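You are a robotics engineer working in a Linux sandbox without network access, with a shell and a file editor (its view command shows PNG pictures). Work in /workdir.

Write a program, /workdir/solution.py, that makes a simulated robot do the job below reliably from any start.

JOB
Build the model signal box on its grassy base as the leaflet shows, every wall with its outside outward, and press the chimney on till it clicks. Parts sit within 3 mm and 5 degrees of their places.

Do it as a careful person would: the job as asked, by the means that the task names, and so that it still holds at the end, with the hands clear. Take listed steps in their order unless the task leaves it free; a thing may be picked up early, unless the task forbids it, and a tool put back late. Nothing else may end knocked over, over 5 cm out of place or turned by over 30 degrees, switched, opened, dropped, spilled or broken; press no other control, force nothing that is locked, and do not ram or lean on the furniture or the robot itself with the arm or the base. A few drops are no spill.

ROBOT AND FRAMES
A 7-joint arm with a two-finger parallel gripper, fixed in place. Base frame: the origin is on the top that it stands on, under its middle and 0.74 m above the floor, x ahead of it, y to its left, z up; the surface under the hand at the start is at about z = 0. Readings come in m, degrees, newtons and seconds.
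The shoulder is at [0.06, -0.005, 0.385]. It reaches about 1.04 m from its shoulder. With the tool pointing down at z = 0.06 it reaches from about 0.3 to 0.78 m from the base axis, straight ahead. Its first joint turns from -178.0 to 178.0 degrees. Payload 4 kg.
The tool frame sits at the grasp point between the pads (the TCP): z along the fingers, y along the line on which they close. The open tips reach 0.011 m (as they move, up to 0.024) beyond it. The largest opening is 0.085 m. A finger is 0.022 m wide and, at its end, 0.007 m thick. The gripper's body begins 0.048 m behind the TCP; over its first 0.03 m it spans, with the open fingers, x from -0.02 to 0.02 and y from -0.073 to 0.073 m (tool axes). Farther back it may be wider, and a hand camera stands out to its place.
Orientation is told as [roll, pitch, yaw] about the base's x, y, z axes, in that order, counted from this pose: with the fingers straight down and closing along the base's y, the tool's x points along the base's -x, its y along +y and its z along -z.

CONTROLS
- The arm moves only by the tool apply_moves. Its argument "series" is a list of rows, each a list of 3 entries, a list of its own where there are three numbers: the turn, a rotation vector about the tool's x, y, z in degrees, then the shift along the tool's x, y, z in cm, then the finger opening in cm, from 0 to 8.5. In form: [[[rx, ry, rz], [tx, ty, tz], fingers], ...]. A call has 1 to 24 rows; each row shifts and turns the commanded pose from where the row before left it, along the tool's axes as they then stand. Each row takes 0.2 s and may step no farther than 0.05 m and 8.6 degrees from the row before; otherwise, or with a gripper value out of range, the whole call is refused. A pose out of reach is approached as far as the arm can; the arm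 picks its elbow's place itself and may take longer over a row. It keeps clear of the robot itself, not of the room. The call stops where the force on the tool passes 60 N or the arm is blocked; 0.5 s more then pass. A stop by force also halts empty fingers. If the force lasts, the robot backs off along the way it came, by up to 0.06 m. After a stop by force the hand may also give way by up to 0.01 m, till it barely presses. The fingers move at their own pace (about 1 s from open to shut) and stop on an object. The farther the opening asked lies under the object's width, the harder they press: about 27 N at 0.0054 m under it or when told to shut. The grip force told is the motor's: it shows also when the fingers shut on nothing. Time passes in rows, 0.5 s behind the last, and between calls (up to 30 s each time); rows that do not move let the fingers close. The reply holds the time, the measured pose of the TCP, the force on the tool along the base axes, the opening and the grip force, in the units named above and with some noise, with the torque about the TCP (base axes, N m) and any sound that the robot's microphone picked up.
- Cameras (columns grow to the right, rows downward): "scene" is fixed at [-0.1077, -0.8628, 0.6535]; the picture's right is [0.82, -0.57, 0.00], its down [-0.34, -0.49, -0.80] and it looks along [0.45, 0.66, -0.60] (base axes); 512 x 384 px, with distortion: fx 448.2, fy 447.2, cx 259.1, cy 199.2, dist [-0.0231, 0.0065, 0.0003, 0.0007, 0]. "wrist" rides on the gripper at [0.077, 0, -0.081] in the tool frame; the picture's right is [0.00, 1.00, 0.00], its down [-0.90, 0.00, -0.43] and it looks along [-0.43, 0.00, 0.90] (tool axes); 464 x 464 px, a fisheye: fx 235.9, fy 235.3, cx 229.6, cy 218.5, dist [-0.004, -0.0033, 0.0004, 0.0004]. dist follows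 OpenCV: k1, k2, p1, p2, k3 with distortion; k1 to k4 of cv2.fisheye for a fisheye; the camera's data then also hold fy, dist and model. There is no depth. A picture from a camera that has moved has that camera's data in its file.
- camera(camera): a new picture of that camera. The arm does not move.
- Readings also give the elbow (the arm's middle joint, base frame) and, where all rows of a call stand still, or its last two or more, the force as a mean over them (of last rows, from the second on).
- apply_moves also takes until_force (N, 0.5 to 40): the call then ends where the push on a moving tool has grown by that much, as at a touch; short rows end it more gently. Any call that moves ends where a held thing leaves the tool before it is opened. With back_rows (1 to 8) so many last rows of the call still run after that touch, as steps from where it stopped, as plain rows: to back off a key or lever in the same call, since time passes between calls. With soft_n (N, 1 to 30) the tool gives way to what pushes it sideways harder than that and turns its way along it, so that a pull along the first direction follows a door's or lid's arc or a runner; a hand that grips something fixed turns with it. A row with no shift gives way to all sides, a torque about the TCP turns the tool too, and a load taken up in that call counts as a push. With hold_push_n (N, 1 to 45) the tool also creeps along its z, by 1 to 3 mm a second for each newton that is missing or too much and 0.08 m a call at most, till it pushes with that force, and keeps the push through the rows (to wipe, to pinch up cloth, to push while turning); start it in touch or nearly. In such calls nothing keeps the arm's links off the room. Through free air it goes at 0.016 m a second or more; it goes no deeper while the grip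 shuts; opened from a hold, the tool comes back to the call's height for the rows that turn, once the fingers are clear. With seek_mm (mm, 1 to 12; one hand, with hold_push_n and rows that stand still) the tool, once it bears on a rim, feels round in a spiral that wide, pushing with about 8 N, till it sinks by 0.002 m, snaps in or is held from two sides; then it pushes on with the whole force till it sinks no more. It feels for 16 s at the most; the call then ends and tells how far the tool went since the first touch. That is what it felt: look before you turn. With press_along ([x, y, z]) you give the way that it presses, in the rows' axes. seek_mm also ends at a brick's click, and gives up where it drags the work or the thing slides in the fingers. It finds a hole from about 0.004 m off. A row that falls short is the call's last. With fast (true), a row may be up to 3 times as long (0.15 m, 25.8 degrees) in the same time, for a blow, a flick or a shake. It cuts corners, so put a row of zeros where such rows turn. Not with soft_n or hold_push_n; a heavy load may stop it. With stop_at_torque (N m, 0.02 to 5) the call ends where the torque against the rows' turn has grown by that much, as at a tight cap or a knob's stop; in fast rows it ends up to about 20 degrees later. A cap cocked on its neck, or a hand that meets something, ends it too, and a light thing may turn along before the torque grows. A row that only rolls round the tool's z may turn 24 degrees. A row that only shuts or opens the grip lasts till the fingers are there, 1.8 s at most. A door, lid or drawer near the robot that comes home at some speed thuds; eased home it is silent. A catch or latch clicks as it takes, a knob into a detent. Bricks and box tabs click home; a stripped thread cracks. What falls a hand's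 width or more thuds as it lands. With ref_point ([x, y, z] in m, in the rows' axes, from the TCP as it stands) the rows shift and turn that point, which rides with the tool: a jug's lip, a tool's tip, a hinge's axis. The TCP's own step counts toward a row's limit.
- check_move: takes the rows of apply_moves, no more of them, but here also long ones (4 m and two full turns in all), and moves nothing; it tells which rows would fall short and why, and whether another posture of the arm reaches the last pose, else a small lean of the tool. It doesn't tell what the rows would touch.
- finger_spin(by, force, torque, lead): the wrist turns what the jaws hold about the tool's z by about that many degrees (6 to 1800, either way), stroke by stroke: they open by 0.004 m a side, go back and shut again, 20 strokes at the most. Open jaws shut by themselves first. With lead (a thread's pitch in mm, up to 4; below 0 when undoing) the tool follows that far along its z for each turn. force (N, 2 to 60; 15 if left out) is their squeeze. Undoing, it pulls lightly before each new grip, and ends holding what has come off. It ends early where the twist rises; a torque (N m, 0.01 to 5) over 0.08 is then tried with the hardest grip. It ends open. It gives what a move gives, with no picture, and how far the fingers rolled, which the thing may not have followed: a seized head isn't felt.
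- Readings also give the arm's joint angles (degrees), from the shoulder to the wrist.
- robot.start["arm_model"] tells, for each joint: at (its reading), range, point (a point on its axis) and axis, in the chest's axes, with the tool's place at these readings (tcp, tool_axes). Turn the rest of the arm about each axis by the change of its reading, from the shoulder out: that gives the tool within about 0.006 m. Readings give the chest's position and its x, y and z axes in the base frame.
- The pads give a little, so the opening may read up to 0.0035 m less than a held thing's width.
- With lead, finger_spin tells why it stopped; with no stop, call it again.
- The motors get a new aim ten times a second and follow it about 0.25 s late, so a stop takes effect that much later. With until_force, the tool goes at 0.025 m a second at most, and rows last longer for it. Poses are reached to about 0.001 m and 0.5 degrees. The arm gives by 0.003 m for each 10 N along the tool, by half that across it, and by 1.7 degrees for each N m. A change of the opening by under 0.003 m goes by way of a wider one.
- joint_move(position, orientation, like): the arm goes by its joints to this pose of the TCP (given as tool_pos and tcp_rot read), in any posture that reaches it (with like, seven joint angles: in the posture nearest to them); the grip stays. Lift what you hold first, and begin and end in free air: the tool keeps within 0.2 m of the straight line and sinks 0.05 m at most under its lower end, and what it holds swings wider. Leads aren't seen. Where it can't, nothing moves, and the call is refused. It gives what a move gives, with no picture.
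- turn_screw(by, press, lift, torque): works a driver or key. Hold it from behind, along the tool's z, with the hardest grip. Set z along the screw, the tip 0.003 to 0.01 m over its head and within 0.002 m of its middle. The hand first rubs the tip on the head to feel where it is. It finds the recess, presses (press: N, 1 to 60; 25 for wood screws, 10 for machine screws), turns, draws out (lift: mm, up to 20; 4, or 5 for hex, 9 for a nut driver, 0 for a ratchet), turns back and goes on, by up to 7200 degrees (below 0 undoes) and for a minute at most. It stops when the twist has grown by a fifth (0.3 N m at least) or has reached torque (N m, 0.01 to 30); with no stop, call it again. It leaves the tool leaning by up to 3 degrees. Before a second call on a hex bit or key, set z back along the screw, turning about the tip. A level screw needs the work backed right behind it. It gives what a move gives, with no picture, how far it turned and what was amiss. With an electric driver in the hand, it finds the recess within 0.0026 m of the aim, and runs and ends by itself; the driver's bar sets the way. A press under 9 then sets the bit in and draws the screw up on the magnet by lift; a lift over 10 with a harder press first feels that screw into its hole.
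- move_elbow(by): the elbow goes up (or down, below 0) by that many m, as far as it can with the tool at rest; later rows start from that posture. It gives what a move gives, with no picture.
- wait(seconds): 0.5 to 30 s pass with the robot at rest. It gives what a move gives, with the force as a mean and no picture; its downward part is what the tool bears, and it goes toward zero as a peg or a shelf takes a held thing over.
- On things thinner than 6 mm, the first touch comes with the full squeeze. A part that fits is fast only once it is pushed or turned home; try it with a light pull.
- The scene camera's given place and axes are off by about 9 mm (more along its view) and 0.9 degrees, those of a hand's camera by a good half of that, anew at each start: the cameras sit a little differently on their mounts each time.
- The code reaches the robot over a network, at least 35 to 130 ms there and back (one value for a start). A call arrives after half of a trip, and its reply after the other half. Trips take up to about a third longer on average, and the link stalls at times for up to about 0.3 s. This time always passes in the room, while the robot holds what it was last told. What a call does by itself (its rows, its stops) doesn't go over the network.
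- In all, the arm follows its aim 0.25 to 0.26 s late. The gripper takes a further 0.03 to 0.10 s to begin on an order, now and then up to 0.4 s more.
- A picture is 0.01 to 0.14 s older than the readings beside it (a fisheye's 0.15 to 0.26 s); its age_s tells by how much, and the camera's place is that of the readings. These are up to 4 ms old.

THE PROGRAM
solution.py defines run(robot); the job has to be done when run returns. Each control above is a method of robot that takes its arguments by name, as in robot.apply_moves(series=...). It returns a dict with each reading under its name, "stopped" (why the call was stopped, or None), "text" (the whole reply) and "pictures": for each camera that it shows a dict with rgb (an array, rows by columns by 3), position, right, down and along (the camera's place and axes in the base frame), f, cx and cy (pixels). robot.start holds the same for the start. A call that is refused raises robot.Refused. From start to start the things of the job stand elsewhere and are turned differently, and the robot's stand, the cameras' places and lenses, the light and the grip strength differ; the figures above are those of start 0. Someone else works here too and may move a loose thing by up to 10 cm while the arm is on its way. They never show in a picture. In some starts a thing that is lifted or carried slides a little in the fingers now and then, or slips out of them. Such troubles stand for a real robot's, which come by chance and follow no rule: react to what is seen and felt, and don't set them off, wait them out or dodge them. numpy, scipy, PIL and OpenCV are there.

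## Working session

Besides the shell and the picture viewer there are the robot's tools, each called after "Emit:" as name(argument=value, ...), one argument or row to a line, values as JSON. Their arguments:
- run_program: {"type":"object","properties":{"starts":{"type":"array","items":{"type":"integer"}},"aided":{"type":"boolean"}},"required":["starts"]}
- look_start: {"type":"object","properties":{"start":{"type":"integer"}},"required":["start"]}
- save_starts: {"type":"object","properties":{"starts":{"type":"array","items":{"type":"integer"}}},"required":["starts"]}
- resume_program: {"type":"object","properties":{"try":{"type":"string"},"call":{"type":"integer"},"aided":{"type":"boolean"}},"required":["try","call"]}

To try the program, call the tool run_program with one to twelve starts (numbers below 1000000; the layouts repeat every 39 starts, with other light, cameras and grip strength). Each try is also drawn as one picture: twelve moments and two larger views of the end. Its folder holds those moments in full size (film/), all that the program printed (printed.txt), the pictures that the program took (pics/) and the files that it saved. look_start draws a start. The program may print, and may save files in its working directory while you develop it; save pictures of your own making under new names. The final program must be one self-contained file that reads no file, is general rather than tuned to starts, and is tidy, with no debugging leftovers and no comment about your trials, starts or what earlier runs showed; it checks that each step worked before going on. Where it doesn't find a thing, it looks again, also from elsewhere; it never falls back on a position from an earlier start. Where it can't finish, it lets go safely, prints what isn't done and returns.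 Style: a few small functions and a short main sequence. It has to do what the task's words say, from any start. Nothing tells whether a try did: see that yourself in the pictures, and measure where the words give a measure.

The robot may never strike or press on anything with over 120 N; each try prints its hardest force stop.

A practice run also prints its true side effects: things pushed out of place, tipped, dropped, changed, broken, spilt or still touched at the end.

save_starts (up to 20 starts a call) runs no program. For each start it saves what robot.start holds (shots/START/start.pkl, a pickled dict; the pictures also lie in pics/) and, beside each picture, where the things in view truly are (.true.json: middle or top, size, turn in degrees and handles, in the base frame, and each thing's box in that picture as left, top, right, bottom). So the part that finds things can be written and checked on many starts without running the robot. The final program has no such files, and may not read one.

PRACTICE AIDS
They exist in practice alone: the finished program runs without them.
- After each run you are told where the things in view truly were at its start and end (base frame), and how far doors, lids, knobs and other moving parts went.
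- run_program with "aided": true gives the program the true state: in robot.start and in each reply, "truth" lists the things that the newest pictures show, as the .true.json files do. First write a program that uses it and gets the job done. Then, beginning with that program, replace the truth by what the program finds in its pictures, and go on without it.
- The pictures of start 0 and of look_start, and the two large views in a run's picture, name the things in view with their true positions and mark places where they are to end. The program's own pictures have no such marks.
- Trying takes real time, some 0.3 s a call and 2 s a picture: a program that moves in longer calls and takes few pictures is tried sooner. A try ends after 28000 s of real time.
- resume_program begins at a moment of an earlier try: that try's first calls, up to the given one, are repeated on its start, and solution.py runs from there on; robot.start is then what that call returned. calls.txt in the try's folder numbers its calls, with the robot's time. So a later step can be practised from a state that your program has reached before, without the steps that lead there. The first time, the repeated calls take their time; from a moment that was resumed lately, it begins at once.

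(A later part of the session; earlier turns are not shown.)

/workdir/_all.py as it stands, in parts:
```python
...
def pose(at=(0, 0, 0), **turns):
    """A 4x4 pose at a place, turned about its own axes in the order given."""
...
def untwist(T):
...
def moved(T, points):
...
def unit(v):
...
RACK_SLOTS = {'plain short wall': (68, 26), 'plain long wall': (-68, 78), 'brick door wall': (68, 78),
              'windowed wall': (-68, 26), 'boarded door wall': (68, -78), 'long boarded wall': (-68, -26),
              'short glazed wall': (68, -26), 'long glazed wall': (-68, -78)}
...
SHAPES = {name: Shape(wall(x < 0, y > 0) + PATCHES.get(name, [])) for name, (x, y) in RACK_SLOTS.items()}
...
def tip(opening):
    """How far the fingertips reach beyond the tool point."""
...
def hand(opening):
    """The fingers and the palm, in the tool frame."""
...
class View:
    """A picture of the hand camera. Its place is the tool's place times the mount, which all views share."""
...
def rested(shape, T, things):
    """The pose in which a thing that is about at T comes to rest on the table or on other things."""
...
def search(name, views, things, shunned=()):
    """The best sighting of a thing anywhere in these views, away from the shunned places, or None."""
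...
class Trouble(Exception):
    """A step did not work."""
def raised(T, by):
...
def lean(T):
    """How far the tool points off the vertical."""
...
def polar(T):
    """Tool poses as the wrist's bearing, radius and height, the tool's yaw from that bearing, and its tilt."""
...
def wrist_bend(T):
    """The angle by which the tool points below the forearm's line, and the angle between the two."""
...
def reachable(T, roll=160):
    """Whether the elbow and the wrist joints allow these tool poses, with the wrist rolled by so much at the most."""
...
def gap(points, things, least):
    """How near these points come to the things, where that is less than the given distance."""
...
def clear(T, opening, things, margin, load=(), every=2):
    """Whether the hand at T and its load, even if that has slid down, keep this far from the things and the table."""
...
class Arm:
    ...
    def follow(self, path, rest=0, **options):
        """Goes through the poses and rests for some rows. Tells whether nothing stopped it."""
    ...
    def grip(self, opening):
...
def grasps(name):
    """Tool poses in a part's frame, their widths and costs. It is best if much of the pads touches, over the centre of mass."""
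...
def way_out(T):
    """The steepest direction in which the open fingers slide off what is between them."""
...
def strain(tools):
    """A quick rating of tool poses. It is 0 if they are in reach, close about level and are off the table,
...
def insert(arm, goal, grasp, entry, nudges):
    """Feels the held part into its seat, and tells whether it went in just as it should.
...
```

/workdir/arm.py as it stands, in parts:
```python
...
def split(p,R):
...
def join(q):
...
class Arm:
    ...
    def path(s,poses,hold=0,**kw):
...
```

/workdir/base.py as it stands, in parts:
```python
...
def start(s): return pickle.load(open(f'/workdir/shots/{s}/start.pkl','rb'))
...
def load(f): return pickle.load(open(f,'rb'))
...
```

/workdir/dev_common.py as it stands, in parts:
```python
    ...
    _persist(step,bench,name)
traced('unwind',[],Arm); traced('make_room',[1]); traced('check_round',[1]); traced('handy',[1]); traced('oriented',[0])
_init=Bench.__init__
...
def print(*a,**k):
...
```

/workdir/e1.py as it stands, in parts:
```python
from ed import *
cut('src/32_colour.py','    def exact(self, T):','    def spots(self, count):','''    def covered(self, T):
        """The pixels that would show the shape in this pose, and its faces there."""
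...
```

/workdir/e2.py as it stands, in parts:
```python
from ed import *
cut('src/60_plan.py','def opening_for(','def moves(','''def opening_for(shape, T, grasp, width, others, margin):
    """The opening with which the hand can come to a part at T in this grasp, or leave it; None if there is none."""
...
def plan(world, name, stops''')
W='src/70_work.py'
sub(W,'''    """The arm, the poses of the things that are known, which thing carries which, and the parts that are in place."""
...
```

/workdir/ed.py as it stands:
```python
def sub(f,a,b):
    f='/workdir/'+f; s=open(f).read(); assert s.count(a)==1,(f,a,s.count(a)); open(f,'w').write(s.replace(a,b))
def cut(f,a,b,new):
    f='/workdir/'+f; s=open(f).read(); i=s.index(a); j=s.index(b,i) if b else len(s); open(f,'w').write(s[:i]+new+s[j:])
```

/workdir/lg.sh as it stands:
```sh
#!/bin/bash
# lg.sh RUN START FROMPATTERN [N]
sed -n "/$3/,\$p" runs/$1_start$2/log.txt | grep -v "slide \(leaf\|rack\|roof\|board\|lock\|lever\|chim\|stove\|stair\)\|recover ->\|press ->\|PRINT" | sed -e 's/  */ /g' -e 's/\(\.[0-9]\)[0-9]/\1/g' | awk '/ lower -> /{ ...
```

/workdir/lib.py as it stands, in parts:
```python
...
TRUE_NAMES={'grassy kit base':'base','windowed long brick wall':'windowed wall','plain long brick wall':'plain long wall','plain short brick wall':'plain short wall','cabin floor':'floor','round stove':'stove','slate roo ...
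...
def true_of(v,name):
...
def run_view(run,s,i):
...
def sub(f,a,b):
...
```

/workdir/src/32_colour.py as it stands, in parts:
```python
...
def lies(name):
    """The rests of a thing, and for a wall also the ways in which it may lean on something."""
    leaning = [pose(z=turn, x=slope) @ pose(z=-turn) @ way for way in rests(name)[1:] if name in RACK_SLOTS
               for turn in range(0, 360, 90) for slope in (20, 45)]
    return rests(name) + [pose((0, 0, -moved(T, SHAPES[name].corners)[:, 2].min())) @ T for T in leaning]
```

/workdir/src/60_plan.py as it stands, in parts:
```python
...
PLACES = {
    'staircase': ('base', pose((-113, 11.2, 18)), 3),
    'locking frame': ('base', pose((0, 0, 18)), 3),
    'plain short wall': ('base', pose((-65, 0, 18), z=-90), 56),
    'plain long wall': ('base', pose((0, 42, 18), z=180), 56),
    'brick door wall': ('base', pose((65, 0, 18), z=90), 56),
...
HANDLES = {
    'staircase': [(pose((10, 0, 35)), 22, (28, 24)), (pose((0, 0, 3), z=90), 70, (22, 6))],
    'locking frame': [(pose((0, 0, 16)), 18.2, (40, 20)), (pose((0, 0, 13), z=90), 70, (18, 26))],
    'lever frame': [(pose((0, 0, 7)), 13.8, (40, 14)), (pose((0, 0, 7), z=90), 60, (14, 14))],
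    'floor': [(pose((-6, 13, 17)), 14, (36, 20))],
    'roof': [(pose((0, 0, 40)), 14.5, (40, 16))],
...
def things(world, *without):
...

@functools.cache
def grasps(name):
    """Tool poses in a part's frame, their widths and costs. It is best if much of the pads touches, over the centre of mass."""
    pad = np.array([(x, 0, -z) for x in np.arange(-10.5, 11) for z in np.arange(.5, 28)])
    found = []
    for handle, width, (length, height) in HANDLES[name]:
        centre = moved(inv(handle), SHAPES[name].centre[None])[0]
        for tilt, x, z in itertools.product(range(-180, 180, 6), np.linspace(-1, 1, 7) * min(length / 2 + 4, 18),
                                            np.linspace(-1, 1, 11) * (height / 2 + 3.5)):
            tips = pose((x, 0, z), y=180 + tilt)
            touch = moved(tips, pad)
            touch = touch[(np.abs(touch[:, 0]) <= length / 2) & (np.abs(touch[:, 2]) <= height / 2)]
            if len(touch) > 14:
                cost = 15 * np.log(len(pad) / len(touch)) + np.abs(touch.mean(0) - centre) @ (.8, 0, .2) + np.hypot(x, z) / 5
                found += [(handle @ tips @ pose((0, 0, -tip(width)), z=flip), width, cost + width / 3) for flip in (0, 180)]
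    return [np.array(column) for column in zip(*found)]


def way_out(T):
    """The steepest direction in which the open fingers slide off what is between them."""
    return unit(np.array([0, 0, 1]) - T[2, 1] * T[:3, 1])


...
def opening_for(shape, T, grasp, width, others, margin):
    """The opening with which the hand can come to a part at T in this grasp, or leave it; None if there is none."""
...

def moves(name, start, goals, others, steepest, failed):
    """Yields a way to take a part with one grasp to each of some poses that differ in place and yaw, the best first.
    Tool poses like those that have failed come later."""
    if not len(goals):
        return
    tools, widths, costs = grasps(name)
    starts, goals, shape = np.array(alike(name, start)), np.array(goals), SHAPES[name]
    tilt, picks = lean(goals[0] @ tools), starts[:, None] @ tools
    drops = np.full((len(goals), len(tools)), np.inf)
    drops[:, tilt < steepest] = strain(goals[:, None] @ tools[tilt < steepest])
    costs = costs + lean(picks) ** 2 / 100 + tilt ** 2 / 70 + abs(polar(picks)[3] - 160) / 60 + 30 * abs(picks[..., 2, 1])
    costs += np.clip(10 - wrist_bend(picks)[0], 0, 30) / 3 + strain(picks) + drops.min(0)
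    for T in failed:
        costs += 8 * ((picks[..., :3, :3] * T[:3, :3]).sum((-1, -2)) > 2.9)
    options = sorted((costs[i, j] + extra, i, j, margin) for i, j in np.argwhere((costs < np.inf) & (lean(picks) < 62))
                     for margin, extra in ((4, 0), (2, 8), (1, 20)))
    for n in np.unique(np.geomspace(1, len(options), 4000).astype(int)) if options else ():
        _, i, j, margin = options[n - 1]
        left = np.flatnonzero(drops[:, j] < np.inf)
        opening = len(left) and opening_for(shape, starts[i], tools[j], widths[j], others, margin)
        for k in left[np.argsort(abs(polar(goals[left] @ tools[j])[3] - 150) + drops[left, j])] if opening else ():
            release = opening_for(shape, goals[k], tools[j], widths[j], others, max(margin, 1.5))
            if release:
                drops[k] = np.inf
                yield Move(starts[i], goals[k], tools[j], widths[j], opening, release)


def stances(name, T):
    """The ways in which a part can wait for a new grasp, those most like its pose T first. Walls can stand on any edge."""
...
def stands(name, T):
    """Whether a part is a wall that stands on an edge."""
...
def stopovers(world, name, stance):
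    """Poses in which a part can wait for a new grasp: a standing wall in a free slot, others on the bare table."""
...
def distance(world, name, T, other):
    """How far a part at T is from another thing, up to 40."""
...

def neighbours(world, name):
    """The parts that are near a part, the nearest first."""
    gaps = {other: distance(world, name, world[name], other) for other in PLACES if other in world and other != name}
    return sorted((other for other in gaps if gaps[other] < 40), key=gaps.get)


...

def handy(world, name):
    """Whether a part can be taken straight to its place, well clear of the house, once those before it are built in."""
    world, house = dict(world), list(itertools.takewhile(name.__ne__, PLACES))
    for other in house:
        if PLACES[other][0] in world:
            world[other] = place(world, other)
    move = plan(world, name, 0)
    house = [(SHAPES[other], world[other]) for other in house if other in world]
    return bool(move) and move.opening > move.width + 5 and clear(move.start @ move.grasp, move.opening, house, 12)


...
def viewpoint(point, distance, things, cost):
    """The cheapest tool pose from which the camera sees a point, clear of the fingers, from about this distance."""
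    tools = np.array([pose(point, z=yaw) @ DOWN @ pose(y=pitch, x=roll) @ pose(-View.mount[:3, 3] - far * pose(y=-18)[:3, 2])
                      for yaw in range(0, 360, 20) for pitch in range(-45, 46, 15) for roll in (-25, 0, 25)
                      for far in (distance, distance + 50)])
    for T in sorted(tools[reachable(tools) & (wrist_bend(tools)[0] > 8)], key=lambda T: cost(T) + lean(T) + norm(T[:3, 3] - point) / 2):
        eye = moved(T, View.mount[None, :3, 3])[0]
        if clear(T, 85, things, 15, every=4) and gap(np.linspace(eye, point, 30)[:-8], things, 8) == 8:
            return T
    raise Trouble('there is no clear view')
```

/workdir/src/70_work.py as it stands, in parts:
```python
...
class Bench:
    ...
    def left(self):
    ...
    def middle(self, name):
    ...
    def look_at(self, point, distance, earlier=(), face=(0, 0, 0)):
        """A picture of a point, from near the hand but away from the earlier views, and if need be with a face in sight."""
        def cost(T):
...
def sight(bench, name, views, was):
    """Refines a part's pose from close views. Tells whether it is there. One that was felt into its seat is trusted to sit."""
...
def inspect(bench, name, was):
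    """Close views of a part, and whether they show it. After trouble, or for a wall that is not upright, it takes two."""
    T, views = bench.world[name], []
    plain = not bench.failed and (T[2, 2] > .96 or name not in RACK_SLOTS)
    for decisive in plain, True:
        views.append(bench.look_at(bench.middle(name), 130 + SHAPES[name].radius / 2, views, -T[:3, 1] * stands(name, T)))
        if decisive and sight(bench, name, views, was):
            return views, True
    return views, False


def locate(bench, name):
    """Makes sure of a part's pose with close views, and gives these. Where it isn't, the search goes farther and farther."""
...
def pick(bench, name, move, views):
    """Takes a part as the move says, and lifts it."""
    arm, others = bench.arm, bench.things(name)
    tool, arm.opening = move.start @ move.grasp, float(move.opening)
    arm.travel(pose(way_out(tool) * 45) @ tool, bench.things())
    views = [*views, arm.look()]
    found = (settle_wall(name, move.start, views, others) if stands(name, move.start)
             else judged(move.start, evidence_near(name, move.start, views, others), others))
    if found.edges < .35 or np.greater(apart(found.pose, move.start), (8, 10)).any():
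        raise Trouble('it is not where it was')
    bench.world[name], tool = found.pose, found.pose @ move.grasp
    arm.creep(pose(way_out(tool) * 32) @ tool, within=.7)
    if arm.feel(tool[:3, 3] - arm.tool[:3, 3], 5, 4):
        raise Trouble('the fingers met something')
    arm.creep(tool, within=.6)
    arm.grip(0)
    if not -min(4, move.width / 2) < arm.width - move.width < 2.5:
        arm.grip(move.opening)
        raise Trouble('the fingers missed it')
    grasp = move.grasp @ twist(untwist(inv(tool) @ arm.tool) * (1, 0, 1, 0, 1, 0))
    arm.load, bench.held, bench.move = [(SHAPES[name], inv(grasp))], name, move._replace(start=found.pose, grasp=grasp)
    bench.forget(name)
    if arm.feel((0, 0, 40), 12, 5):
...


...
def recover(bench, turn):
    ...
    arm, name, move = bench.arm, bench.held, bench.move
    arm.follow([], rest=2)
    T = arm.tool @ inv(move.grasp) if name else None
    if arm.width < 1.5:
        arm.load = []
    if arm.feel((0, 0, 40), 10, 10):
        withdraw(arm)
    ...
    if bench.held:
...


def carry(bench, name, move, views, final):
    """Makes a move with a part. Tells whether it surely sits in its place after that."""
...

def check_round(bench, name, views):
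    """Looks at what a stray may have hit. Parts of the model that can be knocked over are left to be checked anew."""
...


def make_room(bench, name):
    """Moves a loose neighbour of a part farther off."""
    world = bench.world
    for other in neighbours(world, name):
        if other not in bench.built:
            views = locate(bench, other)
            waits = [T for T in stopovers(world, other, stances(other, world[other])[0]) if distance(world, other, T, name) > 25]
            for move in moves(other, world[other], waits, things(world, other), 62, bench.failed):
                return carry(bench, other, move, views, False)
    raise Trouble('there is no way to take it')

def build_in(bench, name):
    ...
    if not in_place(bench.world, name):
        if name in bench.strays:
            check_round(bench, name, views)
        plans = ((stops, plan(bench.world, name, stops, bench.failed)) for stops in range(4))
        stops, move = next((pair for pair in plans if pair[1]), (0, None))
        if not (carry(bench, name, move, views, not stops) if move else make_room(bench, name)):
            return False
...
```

View /workdir/pics/a.png

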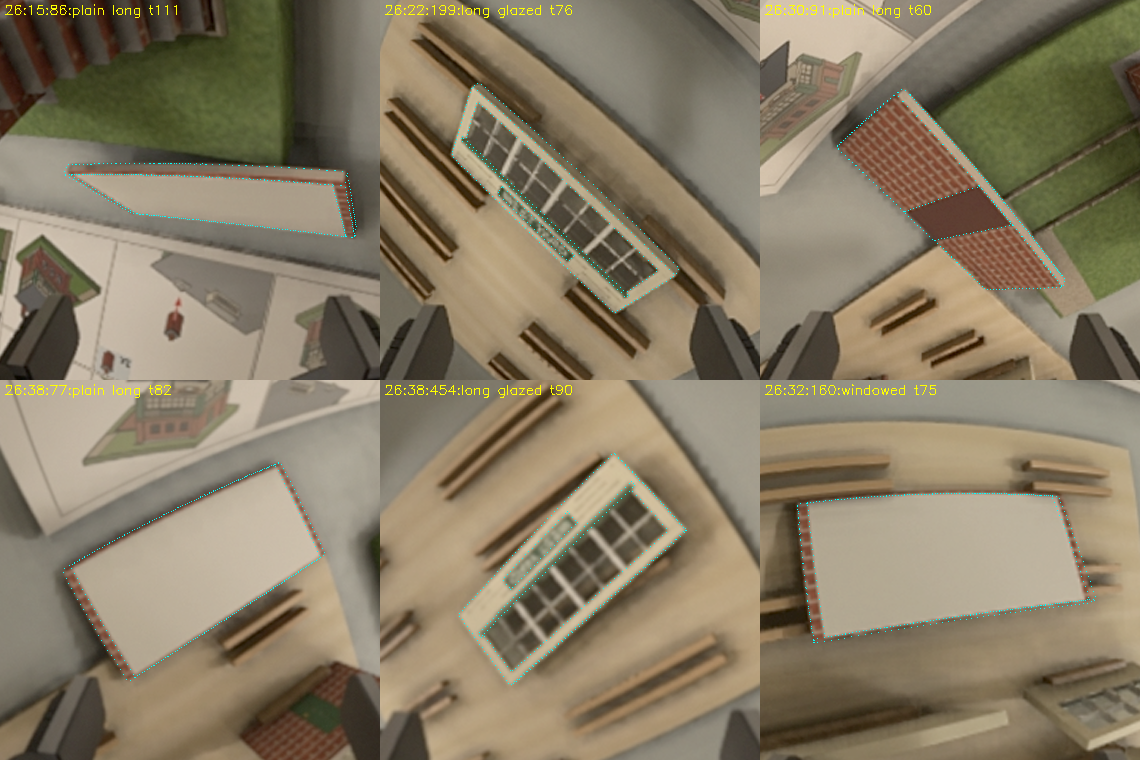

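```bash
cd /workdir && cat > why.py <<'EOF'
from lib import *
def why(W,n):
    tools,widths,costs=grasps(n); S=SHAPES[n]; T=W[n]; P=T@tools
    b,r,z,yaw=polar(P)[:4]
    ok=np.ones(len(P),bool)
    for k,m in dict(lean=lean(P)<62,level=abs(P[:,2,1])<.72,radius=r>252,far=np.hypot(r,z+70)<716,yaw=abs(yaw-180)<171,bend=wrist_bend(P)[1]<105,poss=strain(P)<np.inf).items():
        ok&=m; print(k,ok.sum(),end=' | ')
    print()
    C=collections.Counter()
    for j in np.flatnonzero(ok)[::max(1,ok.sum()//200)]:
        o=min(85,widths[j]+4); hit=[k[:8] for k in W if k!=n and not all(clear(pose(way_out(P[j])*h)@P[j],o,[(SHAPES[k],W[k])],1) for h in (0,12,30,60))]
        hit+=['shut:'+k[:8] for k in W if k!=n and k[:8] not in hit and gap(moved(P[j],hand(round(widths[j])).edges[0]),[(SHAPES[k],W[k])],1)<1]
        if not clear(P[j],o,[],1): hit=['table']
        if not clear(P[j],o,[(S,T)],1) and hit!=['table']: hit.append('self')
        C[(round(widths[j]),round(lean(P[j])/20)*20,*hit)]+=1
    print('; '.join(f"{' '.join(map(str,k))}:{c}" for k,c in sorted(C.items())))
if __name__=='__main__':
  for a in sys.argv[1:]:
    r,s,i,n=a.split(':'); v=run_view(int(r),int(s),int(i)+1); W=v.d['world']; n=[k for k in SHAPES if k.startswith(n)][0]; print(a); why(W,n)
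EOF
python why.py 26:15:86:plain\ long 26:22:199:long\ glazed 26:30:91:plain\ long 26:38:77:plain\ long 26:38:454:long\ glazed 26:32:160:windowed
```

```text
26:15:86:plain long
lean 2422 | level 2422 | radius 2422 | far 2422 | yaw 2422 | bend 2422 | poss 2156 | 
56 20 table:72; 56 40 table:109; 56 60 table:35
26:22:199:long glazed
lean 2730 | level 2730 | radius 1486 | far 1486 | yaw 1486 | bend 1486 | poss 1240 | 
50 20 rack:53; 50 20 shut:rack:2; 50 20 table:29; 50 40 rack:24; 50 40 table:65; 50 60 rack:3; 50 60 rack floor boarded  long boa:1; 50 60 table:30
26:30:91:plain long
lean 3472 | level 2422 | radius 1748 | far 1748 | yaw 1748 | bend 1726 | poss 1620 | 
56 40 table:161; 56 60 table:42
26:38:77:plain long
lean 2730 | level 2730 | radius 2730 | far 2730 | yaw 2730 | bend 2730 | poss 2072 | 
56 0 leaflet rack:10; 56 0 table:20; 56 20 leaflet:1; 56 20 leaflet rack:9; 56 20 table:58; 56 40 table:92; 56 60 table:18
26:38:454:long glazed
lean 2730 | level 2730 | radius 2730 | far 2730 | yaw 2730 | bend 2730 | poss 2366 | 
50 0 boarded :8; 50 0 rack boarded :18; 50 20 boarded :8; 50 20 boarded  shut:rack:7; 50 20 rack boarded :58; 50 40 boarded  shut:rack:10; 50 40 rack boarded :77; 50 40 table:2; 50 60 rack boarded :26; 50 60 room rack boarded :2
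26:32:160:windowed
lean 2576 | level 2576 | radius 2576 | far 2576 | yaw 2576 | bend 2576 | poss 2263 | 
56 20 shut:rack:14; 56 20 table:51; 56 40 shut:rack:2; 56 40 table:97; 56 60 table:42
```

```bash
cd /workdir && ./lg.sh 026 15 "===== .* staircase time [12][0-9][0-9][0-9]" 14; echo; ./lg.sh 026 38 "SABOTAGE windowed" 14; echo;  ./lg.sh 026 38 "SABOTAGE boarded" 22
```

```text
[1106 v174] ===== 9 build_in staircase time 1992.1 cpu 602
[1109 v174] unwind -> None
[1113 v175] settle staircase -> S(c0.4 e0.5 [330.2 143.7 17.8 0. -0. -94.8])
[1113 v175] fit_snugly staircase -> S(c0.4 e0.5 [330.4 143.9 18.0 0. -0.1 -94.5])
[1116 v176] settle staircase -> S(c0.0 e0.6 [330.7 144.6 19.0 0.6 0.5 -94.6])
[1116 v176] fit_snugly staircase -> S(c0.1 e0.6 [330.4 143.9 18.1 -0.0 0.0 -94.4])
[1116 v176] slide base -> ([310.4 32.1 0. -0. -0. -94.2], 0.6)
[1116 v176] search staircase -> None
[1134 v182] slide base -> ([310.3 31.9 0. -0. -0. -94.3], 0.7)
[1134 v182] search staircase -> None
[1152 v188] slide base -> ([310.6 31.9 0. -0. -0. -94.3], 0.7)
[1152 v188] search staircase -> S(c0.2 e0.3 [351.5 110.6 43.1 74.1 -60.0 -58.8])
[1152 v188] search staircase -> S(c0.2 e0.3 [351.5 110.6 43.1 74.1 -60.0 -58.8])
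[1155 v189] settle staircase -> S(c0.3 e0.2 [352.4 115.7 30.5 76.4 -43.8 -52.2])

[739 v122] SABOTAGE windowed wall [460. 13. 151.]
[740 v122] put windowed wall True TROUBLE it has slipped
[760 v128] slide base -> ([ 302. -168.4 0. 0. 0. -85.8], 0.6)
[760 v128] slide floor -> ([ 251.8 -383.9 12.7 -0.3 0.5 -89.8], 0.5)
[767 v130] search windowed wall -> S(c1.0 e0.4 [494.4 17.5 8.0 -89.1 -2.9 2.7])
[788 v136] slide base -> ([ 302.0 -168.8 0. 0. 0. -85.9], 0.6)
[788 v136] slide floor -> ([ 251.5 -384.4 12.7 -0.3 0.5 -89.7], 0.6)
[809 v142] slide base -> ([ 302.0 -168.1 0. 0. 0. -85.9], 0.6)
[809 v142] slide floor -> ([ 252.0 -383.9 12.7 -0.3 0.5 -89.8], 0.6)
[829 v148] slide base -> ([ 301.9 -168.4 0. 0. 0. -85.8], 0.6)
[829 v148] slide floor -> ([ 251.6 -384.0 12.7 -0.3 0.5 -89.7], 0.6)
[829 v148] GIVEN UP windowed wall dev cap
[829 v148] ===== 6 build_in floor time 1536.2 cpu 534
[832 v149] settle floor -> S(c3.4 e0.6 [ 251.7 -384.4 13. -0. 0. -89.5])

[960 v164] SABOTAGE boarded door wall [280. 78. 148.]
[961 v164] put boarded door wall True TROUBLE it has slipped
[981 v170] slide base -> ([ 302.2 -168.7 0. 0. 0. -85.9], 0.7)
[988 v172] search boarded door wall -> S(c0.2 e0.3 [239.7 105.3 44.0 -0.4 0.1 80.6])
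[1007 v178] slide base -> ([ 302.0 -168.5 0. 0. 0. -85.8], 0.6)
[1007 v178] search boarded door wall -> S(c0.4 e0.2 [ 268.2 64.1 37.5 105.3 -45.8 -111.7 ])
[1015 v180] settle boarded door wall -> S(c0.8 e0.1 [230.9 72.3 6. 0. -0. -92.7])
[1033 v186] slide base -> ([ 302.0 -168.4 0. 0. 0. -85.8], 0.6)
[1033 v186] search boarded door wall -> S(c0.8 e0.4 [238.3 72.3 28.3 -1.0 -6.4 -98.7])
[1039 v188] search boarded door wall -> S(c1.3 e0.2 [262.7 70.3 24.0 -64.5 -81.3 122.2])
[1045 v189] unwind -> None
[1060 v194] slide base -> ([ 302.2 -168.5 0. 0. 0. -86.0], 0.6)
[1060 v194] search boarded door wall -> S(c0.8 e0.3 [226.7 74.1 6. 0. -0. -83.6])
[1085 v202] slide base -> ([ 302.3 -168.3 0. 0. 0. -85.8], 0.6)
[1085 v202] search boarded door wall -> S(c0.4 e0.2 [ 261.6 62.4 12.6 33.8 -42.3 -133.7])
[1093 v204] settle boarded door wall -> S(c0.7 e0.1 [218.1 65.6 6. 0. -0. -79.0])
[1093 v204] search boarded door wall -> S(c0.8 e0.3 [ 236.0 61.9 32.8 1.1 0.5 -101.4])
[1111 v210] slide base -> ([ 302.1 -168.5 0. 0. 0. -85.8], 0.6)
[1111 v210] search boarded door wall -> S(c0.5 e0.2 [ 238.3 37.6 20. -7.2 -114.8 -112.2])
[1118 v212] settle boarded door wall -> S(c1.1 e0.1 [225.7 84.5 6. 0. 0. 175.8])
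[1136 v218] slide base -> ([ 302.4 -168.9 0. 0. 0. -85.9], 0.6)
[1136 v218] search boarded door wall -> S(c0.6 e0.2 [ 256.5 60.1 28.4 13.9 -37.6 -126.0])
```

```bash
cd /workdir && ./lg.sh 026 32 "SABOTAGE windowed" 100 | grep -v "oriented\|check_round\|slide base\|slide floor\|plan .* None\|judged" | cut -c1-150
```

```text
[980 v132] SABOTAGE windowed wall [356. 70. 164.]
[981 v132] put windowed wall True TROUBLE it has slipped
[1008 v140] search windowed wall -> S(c3.4 e0.5 [356.4 117.9 8.3 59. -59.0 -75.2])
[1015 v142] settle windowed wall -> S(c3.5 e0.6 [302.0 118.2 21.4 79.1 79.0 62.3])
[1015 v142] plan windowed wall 2 -> Move(grasp [ 12. 21.1 28. 0. -127.2 127.2] w56.0 o68.0 r68.0 lean 14/0 goal [540. 252. 2.6 0. 127.2 127.2])
[1023 v143] pick windowed wall TROUBLE the fingers missed it
[1050 v151] settle windowed wall -> S(c3.4 e0.4 [370.9 118.8 8.3 61.7 -62.2 -74.0])
[1050 v151] plan windowed wall 2 -> Move(grasp [ 0. 19.9 28. 90. 0. 0. ] w56.0 o68.0 r68.0 lean 10/0 goal [246. 424.2 2.6 87.7 23.5 23.5])
[1061 v152] pick windowed wall TROUBLE it has slipped
[1062 v152] recover TROUBLE it has slipped
[1064 v152] recover TROUBLE it has slipped
[1065 v152] recover TROUBLE it has slipped
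[1093 v160] settle windowed wall -> S(c3.7 e0.6 [391.1 117.8 4.8 52.9 -53.9 -78.0])
[1093 v160] make_room windowed wall TROUBLE there is no way to take it
[1120 v168] settle windowed wall -> S(c3.3 e0.4 [338.7 118.5 21.8 73.7 75.2 66.5])
[1120 v168] plan windowed wall 1 -> Move(grasp [ 5.2 7.5 28. -52.3 -90.7 90.7] w56.0 o68.0 r68.0 lean 60/30 goal [312.5 158.0 67. -69.3 -69.2 -69.3])
[1130 v169] pick windowed wall -> None
49.1 49.1 49.2 49.1 49.2 48.9 49.1 48.9 49.2 [1158 v170] put windowed wall False TROUBLE it does not go in
[1174 v174] HEARD thud
[1174 v174] STOPPED stopped in row 4: the held thing left the tool; the commanded pose is now the measured one
[1174 v174] recover TROUBLE it has slipped
[1175 v174] recover TROUBLE it has slipped
[1203 v182] settle windowed wall -> S(c-2.2 e0.0 [ 308.3 -102.6 2.6 -55.9 86.4 -85.5])
[1203 v182] search windowed wall -> S(c3.0 e0.7 [471.6 9.8 43.7 -38.1 102.0 100.3])
[1210 v184] settle windowed wall -> S(c2.5 e0.6 [472.6 11.9 42.9 -39.3 102.9 100.8])
[1210 v184] plan windowed wall 2 -> Move(grasp [ -0.1 18.9 28. -18.6 117.5 -117.5] w56.0 o68.0 r68.0 lean 25/18 goal [ 394. 375.7 2.6 29.5 -110.4 -110
[1219 v185] pick windowed wall -> None
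0.6 [1239 v185] put windowed wall False -> None
[1247 v187] settle windowed wall -> S(c3.5 e0.5 [ 393.8 377.8 2.6 29.6 -110.3 -110.3])
[1247 v187] plan windowed wall 1 -> Move(grasp [ 7.3 19.6 28. -39.4 -102.8 102.8 ] w56.0 o68.0 r68.0 lean 42/48 goal [313.1 158.2 67. -69.5 -69.1 -69.
[1255 v188] pick windowed wall -> None
[1262 v190] search full rack -> S(c2.7 e0.2 [373.1 116.7 0. -0. -0. -91.4])
[1262 v190] redirected windowed wall TROUBLE the hand cannot take it there
[1262 v190] put windowed wall False TROUBLE the hand cannot take it there
[1282 v196] search full rack -> S(c2.5 e0.2 [328.4 118.5 0. 0. 0. -88.0])
[1282 v196] redirected windowed wall -> Move(grasp [ 7.4 20.3 28. -39.3 -102.8 102.8] w56.0 o68.0 r68.0 lean 42/42 goal [300. 428. 2.6 90. 0. 0. ])
[1284 v196] HEARD thud
[1284 v196] STOPPED stopped in row 24: the held thing left the tool; the commanded pose is now the measured one
[1284 v196] put windowed wall False TROUBLE it has slipped
[1284 v196] recover TROUBLE it has slipped
[1313 v204] settle windowed wall -> S(c3.4 e0.8 [287.7 408.5 2.6 87.3 -25.7 -25.7])
[1313 v204] plan windowed wall 1 -> Move(grasp [ 8.8 19.3 28. -44.0 -98.8 98.8] w56.0 o68.0 r68.0 lean 48/42 goal [353.1 159.3 67. -67.8 -70.1 -67.8])
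[1317 v205] pick windowed wall TROUBLE it is not where it was
[1345 v213] settle windowed wall -> S(c2.2 e0.3 [305.0 370.3 2.6 31.8 108.7 108.7])
[1345 v213] search windowed wall -> S(c3.5 e0.5 [321.2 357.1 2.6 31.8 108.7 108.7])
[1353 v215] settle windowed wall -> S(c3.5 e0.6 [322.5 359.0 2.6 31.8 108.7 108.7])
[1353 v215] plan windowed wall 1 -> Move(grasp [ 8.8 19.3 28. -44.0 -98.8 98.8] w56.0 o68.0 r68.0 lean 48/42 goal [353.1 159.3 67. -67.8 -70.1 -67.8])
```

```bash
cd /workdir; python - <<'EOF'
import sys; sys.path.insert(0,'/workdir')
from lib import *
p=None
for i in range(0,221):
    v=run_view(26,32,i); t=true_of(v,'long glazed wall')
    if t and t['centre']!=p: print(i,t['centre'],v.d['time']); p=t['centre']
EOF
python look.py 26:32:169:windowed 26:32:170:windowed 26:32:188:windowed 26:32:189:windowed 26:38:129:windowed 26:38:172:boarded\ door
```

```text
0 [0.207, 0.186, 0.031] 3.1
125 [0.208, 0.186, 0.031] 1495.2
144 [0.224, 0.186, 0.031] 1723.1
153 [0.245, 0.187, 0.031] 1785.0
186 [0.244, 0.187, 0.031] 2019.5
26:32:169:windowed ([0.365, 0.119, 0.015], 76, -90.0) False
26:32:170:windowed ([0.311, 0.187, 0.151], 90, -11.0) False
26:32:188:windowed ([0.38, 0.4, 0.003], 90, -150.0) False
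26:32:189:windowed ([0.312, 0.185, 0.151], 90, 149.0) False
26:38:129:windowed ([0.453, 0.072, 0.023], 39, -89.0) [460.   13.1  33.9]
26:38:172:boarded door ([0.235, 0.062, 0.044], 90, 81.0) [279.8  76.9  30.8]
```

View /workdir/pics/a.png

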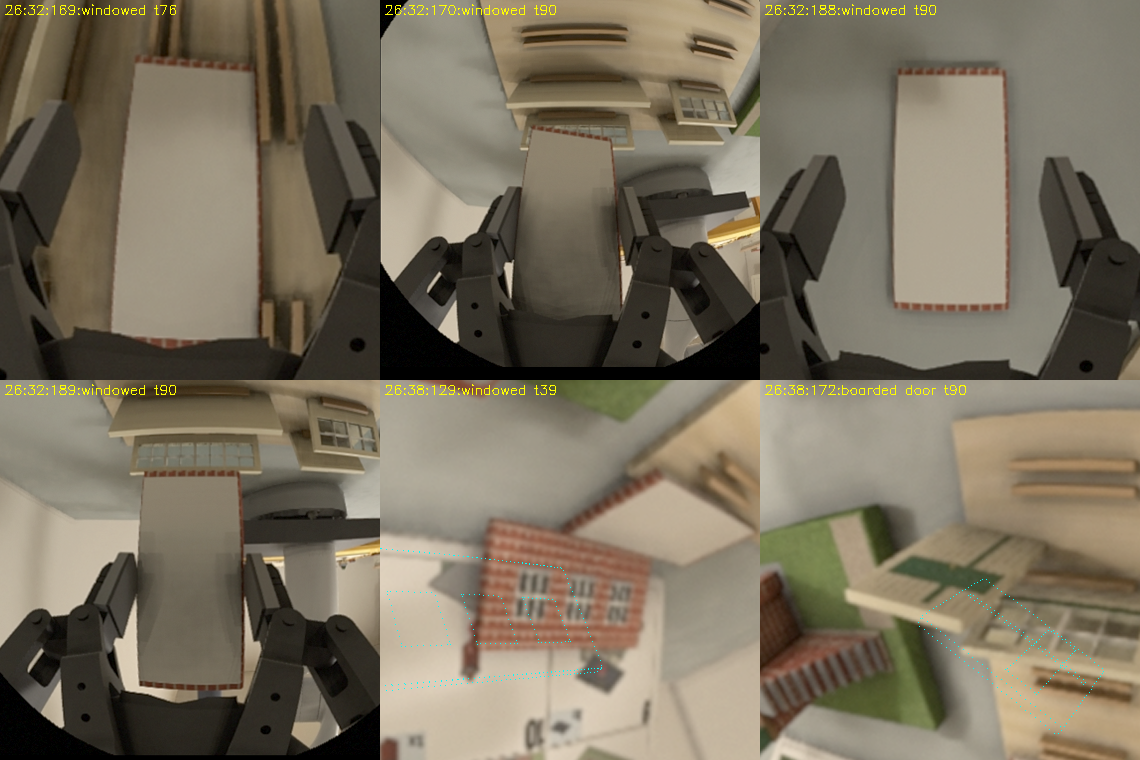

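```bash
cd /workdir && for c in 1019 1020 1021 1022 1023 1057 1058 1059 1060 1061 1062 1063 1064; do grep "^$c " runs/026_start32/replies.txt | sed -e 's/torque: [^|]*|//; s/joint angles[^|]*|//' | cut -c1-330 | head -1; done
```

```text
1019 camera {'camera': 'wrist'} -> taken
1020 apply_moves {'series': (2, [0.03, -0.77, 13.16], 6.8)} -> time: 1710.9 | tool_pos: [0.3413, 0.1065, 0.0662] | tcp_rot: [-13.5, 0.4, -90.2] | ft_force: [-1.2, 0.8, 0.6] |  gripper_width: 0.068 | gripper_force: 0.0 |     
1021 apply_moves {'series': (8, [-0.46, 0.36, 31.51], 6.8), 'until_force': 5} -> time: 1713.1 | tool_pos: [0.334, 0.1064, 0.0362] | tcp_rot: [-13.5, 0.4, -90.2] | ft_force: [-0.3, 0.5, 0.5] |  gripper_width: 0.068 | gripper_force: 0.0 |     
1022 apply_moves {'series': (1, [0.0, 0.0, 0.0], 0.0)} -> time: 1715.1 | tool_pos: [0.3378, 0.1071, 0.0438] | tcp_rot: [-13.0, 0.1, -90.3] | ft_force: [3.0, 0.7, 18.1] | mean force: [-0.77, -0.13, 12.15] |  gripper_width: 0.0 | gripper_force: 32.8 |     
1023 apply_moves {'series': (1, [0.0, 0.0, 0.0], 6.8)} -> time: 1717.6 | tool_pos: [0.3378, 0.107, 0.0433] | tcp_rot: [-13.1, 0.1, -90.3] | ft_force: [0.8, 0.3, 0.5] | mean force: [0.15, -0.15, 0.29] |  gripper_width: 0.0686 | gripper_force: 0.1 |     
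1057 apply_moves {'series': (2, [0.12, 0.51, 0.24], 6.8)} -> time: 1769.6 | tool_pos: [0.3525, 0.1173, 0.0641] | tcp_rot: [9.8, 0.0, 89.6] | ft_force: [-0.2, 0.0, 0.7] |  gripper_width: 0.0684 | gripper_force: 0.1 |     
1058 apply_moves {'series': (8, [-0.44, -0.41, 31.76], 6.8), 'until_force': 5} -> time: 1771.8 | tool_pos: [0.3482, 0.1185, 0.0327] | tcp_rot: [9.8, 0.0, 89.6] | ft_force: [-0.5, -0.4, -0.6] |  gripper_width: 0.0684 | gripper_force: 0.1 |     
1059 apply_moves {'series': (2, [0.73, 0.76, 0.08], 6.8)} -> time: 1772.7 | tool_pos: [0.3472, 0.1178, 0.0327] | tcp_rot: [9.8, 0.0, 89.6] | ft_force: [-0.2, 0.3, -0.7] |  gripper_width: 0.0684 | gripper_force: 0.1 |     
1060 apply_moves {'series': (1, [-0.0, 0.0, 0.0], 0.0)} -> time: 1774.4 | tool_pos: [0.347, 0.1183, 0.0333] | tcp_rot: [10.0, 0.3, 89.6] | ft_force: [0.5, -0.1, 0.7] | mean force: [0.5, -0.09, 0.48] |  gripper_width: 0.0552 | gripper_force: 40.9 |     
1061 apply_moves {'series': (8, [0.01, 6.89, -39.4], 0.0), 'until_force': 12} -> time: 1775.3 | tool_pos: [0.3467, 0.1185, 0.0378] | tcp_rot: [9.7, 0.2, 89.7] | ft_force: [-1.8, 0.8, 10.9] |  gripper_width: 0.0456 | gripper_force: 5.1 |      stopped in row 2: the force on the tool changed by as much as was asked; the commanded p
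1062 apply_moves {'series': (2, [-0.0, -0.0, 0.0], 0.0)} -> time: 1776.4 | tool_pos: [0.3448, 0.1185, 0.0434] | tcp_rot: [9.3, -0.1, 89.9] | ft_force: [-7.5, -0.7, 27.0] | mean force: [-5.77, -0.75, 22.49] |  gripper_width: 0.0294 | gripper_force: 35.0 |     
1063 apply_moves {'series': (2, [0.0, 0.0, 0.0], 0.0)} -> time: 1777.3 | tool_pos: [0.3444, 0.1185, 0.0437] | tcp_rot: [9.3, 0.0, 89.8] | ft_force: [-6.7, -1.2, 27.5] | mean force: [-7.57, -0.53, 27.64] |  gripper_width: 0.0282 | gripper_force: 39.8 |     
1064 apply_moves {'series': (4, [-0.07, 6.46, -39.47], 0.0), 'until_force': 10} -> time: 1778.3 | tool_pos: [0.344, 0.1184, 0.0468] | tcp_rot: [9.9, 0.0, 89.6] | ft_force: [-4.5, 0.1, 12.4] |  gripper_width: 0.0049 | gripper_force: 13.2 |      stopped in row 1: the force on the tool changed by as much as was asked; the commanded
```

```bash
cd /workdir && grep "slide rack" runs/026_start32/log.txt | sed -e 's/  */ /g' | tail -22 | cut -c1-90; cat runs/026_start{15,22,30,38}/log.txt runs/025*/log.txt | grep "slide rack" | sed -e 's/.*, \([0-9.]*\))/\1/' | sort -n | awk '{a[NR]=$1} END{print NR, a[1],a[int(NR*.05)],a[int(NR*.1)],a[int(NR*.25)],a[int(NR*.5)],a[int(NR*.9)]}'
```

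```text
[273 v53] slide rack -> ([285.7 118.13 0. -0. -0. -90.03], 0.43)
[356 v66] slide rack -> ([285.91 117.92 0. 0. 0. -89.84], 0.62)
[401 v77] slide rack -> ([285.74 118.44 0. 0. 0. -89.84], 0.56)
[428 v83] slide rack -> ([286.46 118. 0. 0. 0. -89.97], 0.52)
[546 v89] slide rack -> ([285.48 117.89 0. 0. 0. -89.81], 0.68)
[549 v90] slide rack -> ([286.5 118.27 0. 0. 0. -89.86], 0.57)
[632 v96] slide rack -> ([286.1 117.27 0. 0. 0. -89.97], 0.53)
[635 v97] slide rack -> ([286.62 118.66 0. 0. 0. -89.89], 0.52)
[820 v115] slide rack -> ([285.79 117.98 0. 0. 0. -89.9 ], 0.59)
[886 v124] slide rack -> ([286.43 118.06 0. -0. -0. -90.07], 0.48)
[1001 v138] slide rack -> ([285.83 117.91 0. 0. 0. -89.95], 0.59)
[1043 v149] slide rack -> ([287.71 118.54 0. -0. -0. -90.16], 0.32)
[1085 v158] slide rack -> ([286.15 119.09 0. -0. -0. -90.48], 0.34)
[1113 v166] slide rack -> ([286.06 118.48 0. 0. 0. -89.79], 0.37)
[1134 v170] slide rack -> ([286.81 118.38 0. -0. -0. -90.39], 0.29)
[1195 v180] slide rack -> ([288.46 118.74 0. -0. -0. -90.44], 0.33)
[1259 v189] slide rack -> ([284.83 117.85 0. -0. -0. -90.14], 0.19)
[1262 v190] slide rack -> ([286.72 118.33 0. -0. -0. -90.61], 0.22)
[1282 v196] slide rack -> ([374. 117.92 0. -0. -0. -90.45], 0.30)
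[1305 v202] slide rack -> ([323.57 118.65 0. -0. -0. -90.47], 0.48)
[1337 v211] slide rack -> ([322.05 119.18 0. -0. -0. -90.03], 0.48)
[1370 v217] slide rack -> ([328.09 118.95 0. 0. 0. -87.5 ], 0.27)
204 0.27 0.33 0.38 0.51 0.60 0.71
```

```bash
cd /workdir && cat > moved.py <<'EOF'
from lib import *
for d in sorted(glob.glob('runs/0*_start*')):
    run,s=map(int,re.search(r'(\d+)_start(\d+)',d).groups())
    if run<13: continue
    last={}; out=[]; held=set()
    for f in sorted(glob.glob(d+'/v*.pkl')):
        x=load(f)
        held|={k for k,_ in x.get('load',[])}
        for t in x.get('truth') or []:
            n=TRUE_NAMES.get(t['name'],t['name']); c=np.array(t['centre'])*1000
            if n in last and n not in held and norm(c-last[n][0])>12 and abs(c[2]-last[n][0][2])<4 and abs(t['tilt']-last[n][1])<8: out.append(f"{n[:10]}@{int(f[-7:-4])} {norm(c-last[n][0]):.0f}")
            last[n]=c,t['tilt']
    if out: print(run,s,'; '.join(out[:5]),len(out))
EOF
python moved.py
```

```text
13 5 base@8 65 1
14 3 roof@14 40 1
15 3 base@7 54 1
16 18 lever fram@57 696 1
16 25 roof@47 49 1
16 27 staircase@12 91 1
16 37 base@7 30; lever fram@62 980 2
23 0 plain shor@39 367 1
23 20 long glaze@130 33; long board@130 31; boarded do@130 28; short glaz@130 27; slotted wa@131 30 16
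23 24 stove@20 756; plain long@55 58 2Traceback (most recent call last):
  File "/workdir/moved.py", line 12, in <module>
    last[n]=c,t['tilt']
              ~^^^^^^^^
KeyError: 'tilt'
```

```bash
cd /workdir && sed -i "s/t\['tilt'\]/t.get('tilt',0)/g" moved.py && python moved.py | tail -n +11
```

```text
24 21 roof@108 34 1
24 24 stove@101 675 1
24 35 base@7 70; floor@133 22 2
25 1 chimney@12 267 1
25 23 stove@12 508 1
25 28 chimney@12 450 1
25 34 base@7 79; locking fr@26 977 2
26 15 windowed w@131 99 1
26 22 plain shor@20 42; plain long@39 34; long glaze@192 16 3
26 30 base@7 58 1
26 32 plain long@72 298; windowed w@144 15; long glaze@144 16; short glaz@144 15; windowed w@153 21 8
```

```bash
cd /workdir && cat > e3.py <<'EOF'
from ed import *
P='src/60_plan.py'; W='src/70_work.py'
sub(P,"if len(touch) > 14:","if len(touch) > 14 and np.ptp(touch[:, 2]) > 1.9:")
sub(P,'''def way_out(T):''','''@functools.cache
def pinches(name):
    """Like grasps, but askew over a wall's upper and lower edges: good enough to get it out of an awkward spot."""
    handle, height, (length, _) = HANDLES[name][1]
    found = []
    for skew, side, tilt, x, depth in itertools.product(range(-30, 31, 10), (0, 180), range(-30, 31, 15),
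                                                        np.linspace(-1, 1, 7) * (length / 2 - 14), (2.5, 4, 6)):
        sine, cosine = abs(np.sin(np.radians(skew))), np.cos(np.radians(skew))
        width, reach = height * cosine + 5 * sine, height / 2 * sine - 2.5 * cosine + depth - 11 * abs(np.sin(np.radians(tilt)))
        tips = handle @ pose(x=skew, y=side) @ pose((x, 0, reach), y=tilt)
        found += [(tips @ pose((0, 0, -tip(width)), z=flip), width, abs(skew) / 2 + abs(x) / 2 - 5 * depth) for flip in (0, 180)]
    return [np.array(column) for column in zip(*found)]


def way_out(T):''')
sub(P,"def moves(name, start, goals, others, steepest, failed):","def moves(name, start, goals, others, steepest, failed, holds=grasps):")
sub(P,"tools, widths, costs = grasps(name)","tools, widths, costs = holds(name)")
sub(P,'''def handy(world, name):''','''def rescue(world, name, failed):
    """A move that takes a fallen wall, tilted as it is, to the bare table, where it can lie flat; or None."""
    T = pose(-moved(world[name], SHAPES[name].middle[None])[0]) @ world[name]
    waits = stopovers(world, name, raised(T, 8 - moved(T, SHAPES[name].corners)[:, 2].min()))
    return next(moves(name, world[name], waits, things(world, name), 62, failed, pinches), None)


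def handy(world, name):''')
sub('src/32_colour.py',"for slope in (20, 45)]","for slope in (20, 45, 75)]")
sub(W,"    arm.grip(0)\n","    arm.grip(move.width - 10)\n")
sub(W,'''    arm.follow([], rest=2)
    T = arm.tool @ inv(move.grasp) if name else None
    if arm.width < 1.5:
        arm.load = []
''','''    load, arm.load = arm.load, []
    arm.follow([], rest=6)
    T = arm.tool @ inv(move.grasp) if name else None
    arm.load, arm.hold = load if arm.width > arm.opening + 1.5 else [], arm.width
''')
sub(W,'''    for decisive in plain, True:
        views.append(bench.look_at(bench.middle(name), 130 + SHAPES[name].radius / 2, views, -T[:3, 1] * stands(name, T)))
''','''    for decisive in plain, True:
        views.append(bench.look_at(bench.middle(name), 130 + SHAPES[name].radius / 2, views, -T[:3, 1] * stands(name, T)))
''')
cut(W,'def check_round(','def make_room(','')
sub(W,'''    for other in neighbours(world, name):
        if other not in bench.built:
            views = locate(bench, other)
            waits = [T for T in stopovers(world, other, stances(other, world[other])[0]) if distance(world, other, T, name) > 25]
            for move in moves(other, world[other], waits, things(world, other), 62, bench.failed):
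                return carry(bench, other, move, views, False)
''','''    for other in neighbours(world, name, bench.left()):
        views = locate(bench, other)
        waits = [T for T in stopovers(world, other, stances(other, world[other])[0]) if distance(world, other, T, name) > 25]
        for move in moves(other, world[other], waits, things(world, other), 62, bench.failed):
            return carry(bench, other, move, views, False)
''')
sub(W,'''        if name in bench.strays:
            check_round(bench, name, views)
''','''        for other in neighbours(bench.world, name, bench.left()) if name in bench.strays else ():
            if not sight(bench, other, views, bench.world[other]):
                locate(bench, other)
''')
sub(W,'''        stops, move = next((pair for pair in plans if pair[1]), (0, None))
''','''        stops, move = next((pair for pair in plans if pair[1]), (4, None))
        move = move or name in RACK_SLOTS and rescue(bench.world, name, bench.failed)
''')
sub(P,'''def neighbours(world, name):
    """The parts that are near a part, the nearest first."""
    gaps = {other: distance(world, name, world[name], other) for other in PLACES if other in world and other != name}
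''','''def neighbours(world, name, parts):
    """Those of the parts that are near one of them, the nearest first."""
    gaps = {other: distance(world, name, world[name], other) for other in parts if other in world and other != name}
''')
# no clear view: fall back on the least blocked view
sub(P,'''    """The cheapest tool pose from which the camera sees a point, clear of the fingers, from about this distance."""''','''    """The cheapest tool pose from which the camera faces a point from about this distance, if possible with nothing between."""''')
cut(P,"    for T in sorted(tools[reachable(tools) & (wrist_bend(tools)[0] > 8)]","    raise Trouble('there is no clear view')",'''    tools = sorted(tools[reachable(tools) & (wrist_bend(tools)[0] > 8)], key=lambda T: cost(T) + lean(T) + norm(T[:3, 3] - point) / 2)
    for between, T in itertools.product((things, []), tools):
        eye = moved(T, View.mount[None, :3, 3])[0]
        if clear(T, 85, things, 15, every=4) and gap(np.linspace(eye, point, 30)[:-8], between, 8) == 8:
            return T
''')
EOF
python e3.py && sed -i "s/traced('check_round',\[1\]);/traced('rescue',[1]);/" dev_common.py && cat > t.py <<'EOF'
from lib import *
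for a in sys.argv[1:]:
    r,s,i,n=a.split(':'); v=run_view(int(r),int(s),int(i)+1); W=v.d['world']; n=[k for k in SHAPES if k.startswith(n)][0]; t=time.time()
    m=rescue(W,n,[]); 
    print(a,m and (untwist(m.grasp),m.width,m.opening,lean(m.start@m.grasp),(m.start@m.grasp)[2,1].round(2),m.goal[:3,3]),round(time.time()-t))
EOF
python t.py 26:15:86:plain\ long 26:22:199:long\ glazed 26:30:91:plain\ long 26:38:77:plain\ long 26:32:160:windowed 26:32:142:windowed 25:15:44:windowed 26:22:190:long\ glazed
```

```text
26:15:86:plain long (array([ 52.15,  16.92,  25.02,  79.51, -12.48, -10.47]), np.float64(56.0174750570183), np.float64(68.0174750570183), np.float64(19.252310768890617), np.float64(-0.21), array([ 363.57, -490.75,   31.5 ])) 4
26:22:199:long glazed None 3
26:30:91:plain long (array([ -0.  , -14.78,  30.61,   0.  , 137.89, 115.7 ]), np.float64(56.0174750570183), np.float64(68.0174750570183), np.float64(21.191470913295838), np.float64(0.36), array([499.89, 223.93,  11.04])) 1
26:38:77:plain long None 4
26:32:160:windowed None 6
26:32:142:windowed (array([   0.  ,   14.78,   30.61,    0.  , -137.89,  115.7 ]), np.float64(56.0174750570183), np.float64(68.0174750570183), np.float64(3.501633030506818), np.float64(-0.06), array([273.6 , 376.4 ,  10.37])) 0
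25:15:44:windowed None 4
26:22:190:long glazed (array([ -0.  , -16.44,  27.9 ,   0.  , 137.89, 115.7 ]), np.float64(50.108628538945055), np.float64(62.108628538945055), np.float64(3.625087645501244), np.float64(0.06), array([286.69, 500.32,  10.43])) 0
```

```bash
cd /workdir && cat > e4.py <<'EOF'
from ed import *
P='src/60_plan.py'; W='src/70_work.py'
sub(P,'''def handy(world, name):''','''def drags(world, name):
    """Yields poses to which a fallen wall can slide and where the fingers have room at its edges, the nearest first."""
    shape, others = SHAPES[name], things(world, name)
    tools, widths, costs = pinches(name)
    along = unit(world[name][:3, 0] * (1, 1, 0))
    slides = {turn: world[name] for turn in range(0, 360, 30)}
    for _ in range(25):
        for turn, T in list(slides.items()):
            slides[turn] = rested(shape, pose(6 * pose(z=turn)[:3, :3] @ along) @ T, others)
            T, rise = slides[turn], np.diff([moved(P, shape.bounds)[:, 2] for P in (T, slides[turn])], axis=0)
            if rise.mean() > 2.5 or gap(moved(T, shape.points), others, 0) < -1:
                del slides[turn]
            elif any(opening_for(shape, T, tools[j], widths[j], others, 2)
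                     for j in np.flatnonzero((costs < -12) & (strain(T @ tools) == 0) & (lean(T @ tools) < 35))[::3]):
                yield slides.pop(turn)


def handy(world, name):''')
EOF
python e4.py; cat > t.py <<'EOF'
from lib import *
for a in sys.argv[1:]:
    r,s,i,n=a.split(':'); v=run_view(int(r),int(s),int(i)+1); W=v.d['world']; n=[k for k in SHAPES if k.startswith(n)][0]; t=time.time(); c=SHAPES[n].middle[None]
    print(a,moved(W[n],c)[0],[((moved(T,c)-moved(W[n],c))[0].round(),round(np.degrees(np.arccos(abs(T[2,1]))))) for T in itertools.islice(drags(W,n),3)],round(time.time()-t))
EOF
python t.py 26:15:86:plain\ long 26:22:199:long\ glazed 26:30:91:plain\ long 26:38:77:plain\ long 26:32:160:windowed 26:32:142:windowed 25:15:44:windowed 26:22:190:long\ glazed; head -5 runs/026_start38/calls.txt; sed -n 513,516p runs/026_start38/calls.txt
```

```text
26:15:86:plain long [423.75 154.55  12.67] [(array([-12.,  -1.,   2.]), 21), (array([-10.,  -7.,   1.]), 18), (array([ -5., -11.,   0.]), 16)] 3
26:22:199:long glazed [323.55 193.54  14.12] [] 0
26:30:91:plain long [404.75  19.55  17.85] [(array([ 5.,  3., -1.]), 20), (array([ 3.,  5., -1.]), 20), (array([ 0.,  6., -1.]), 20)] 0
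26:38:77:plain long [405.79 110.72   6.29] [(array([   0., -108.,   -0.]), 3)] 10
26:32:160:windowed [365.   118.09  14.98] [(array([ 6., -0.,  2.]), 24)] 0
26:32:142:windowed [329.3  118.26  14.86] [(array([0., 6., 0.]), 14), (array([-3.,  5.,  1.]), 14), (array([ -0., -12.,   0.]), 14)] 1
25:15:44:windowed [286.76 434.25  18.08] [(array([24., 42., -1.]), 0), (array([ 27., -47.,  -1.]), 0)] 5
26:22:190:long glazed [338.27 193.45  14.32] [(array([16., -8.,  4.]), 7), (array([18.,  1.,  4.]), 8), (array([15., 10.,  4.]), 7)] 2
1 0.1 s check_move
2 3.4 s apply_moves
3 10.7 s joint_move
4 10.8 s check_move
5 13.4 s apply_moves
513 925.2 s camera
514 946.6 s apply_moves
515 948.9 s apply_moves
516 949.0 s check_move
```

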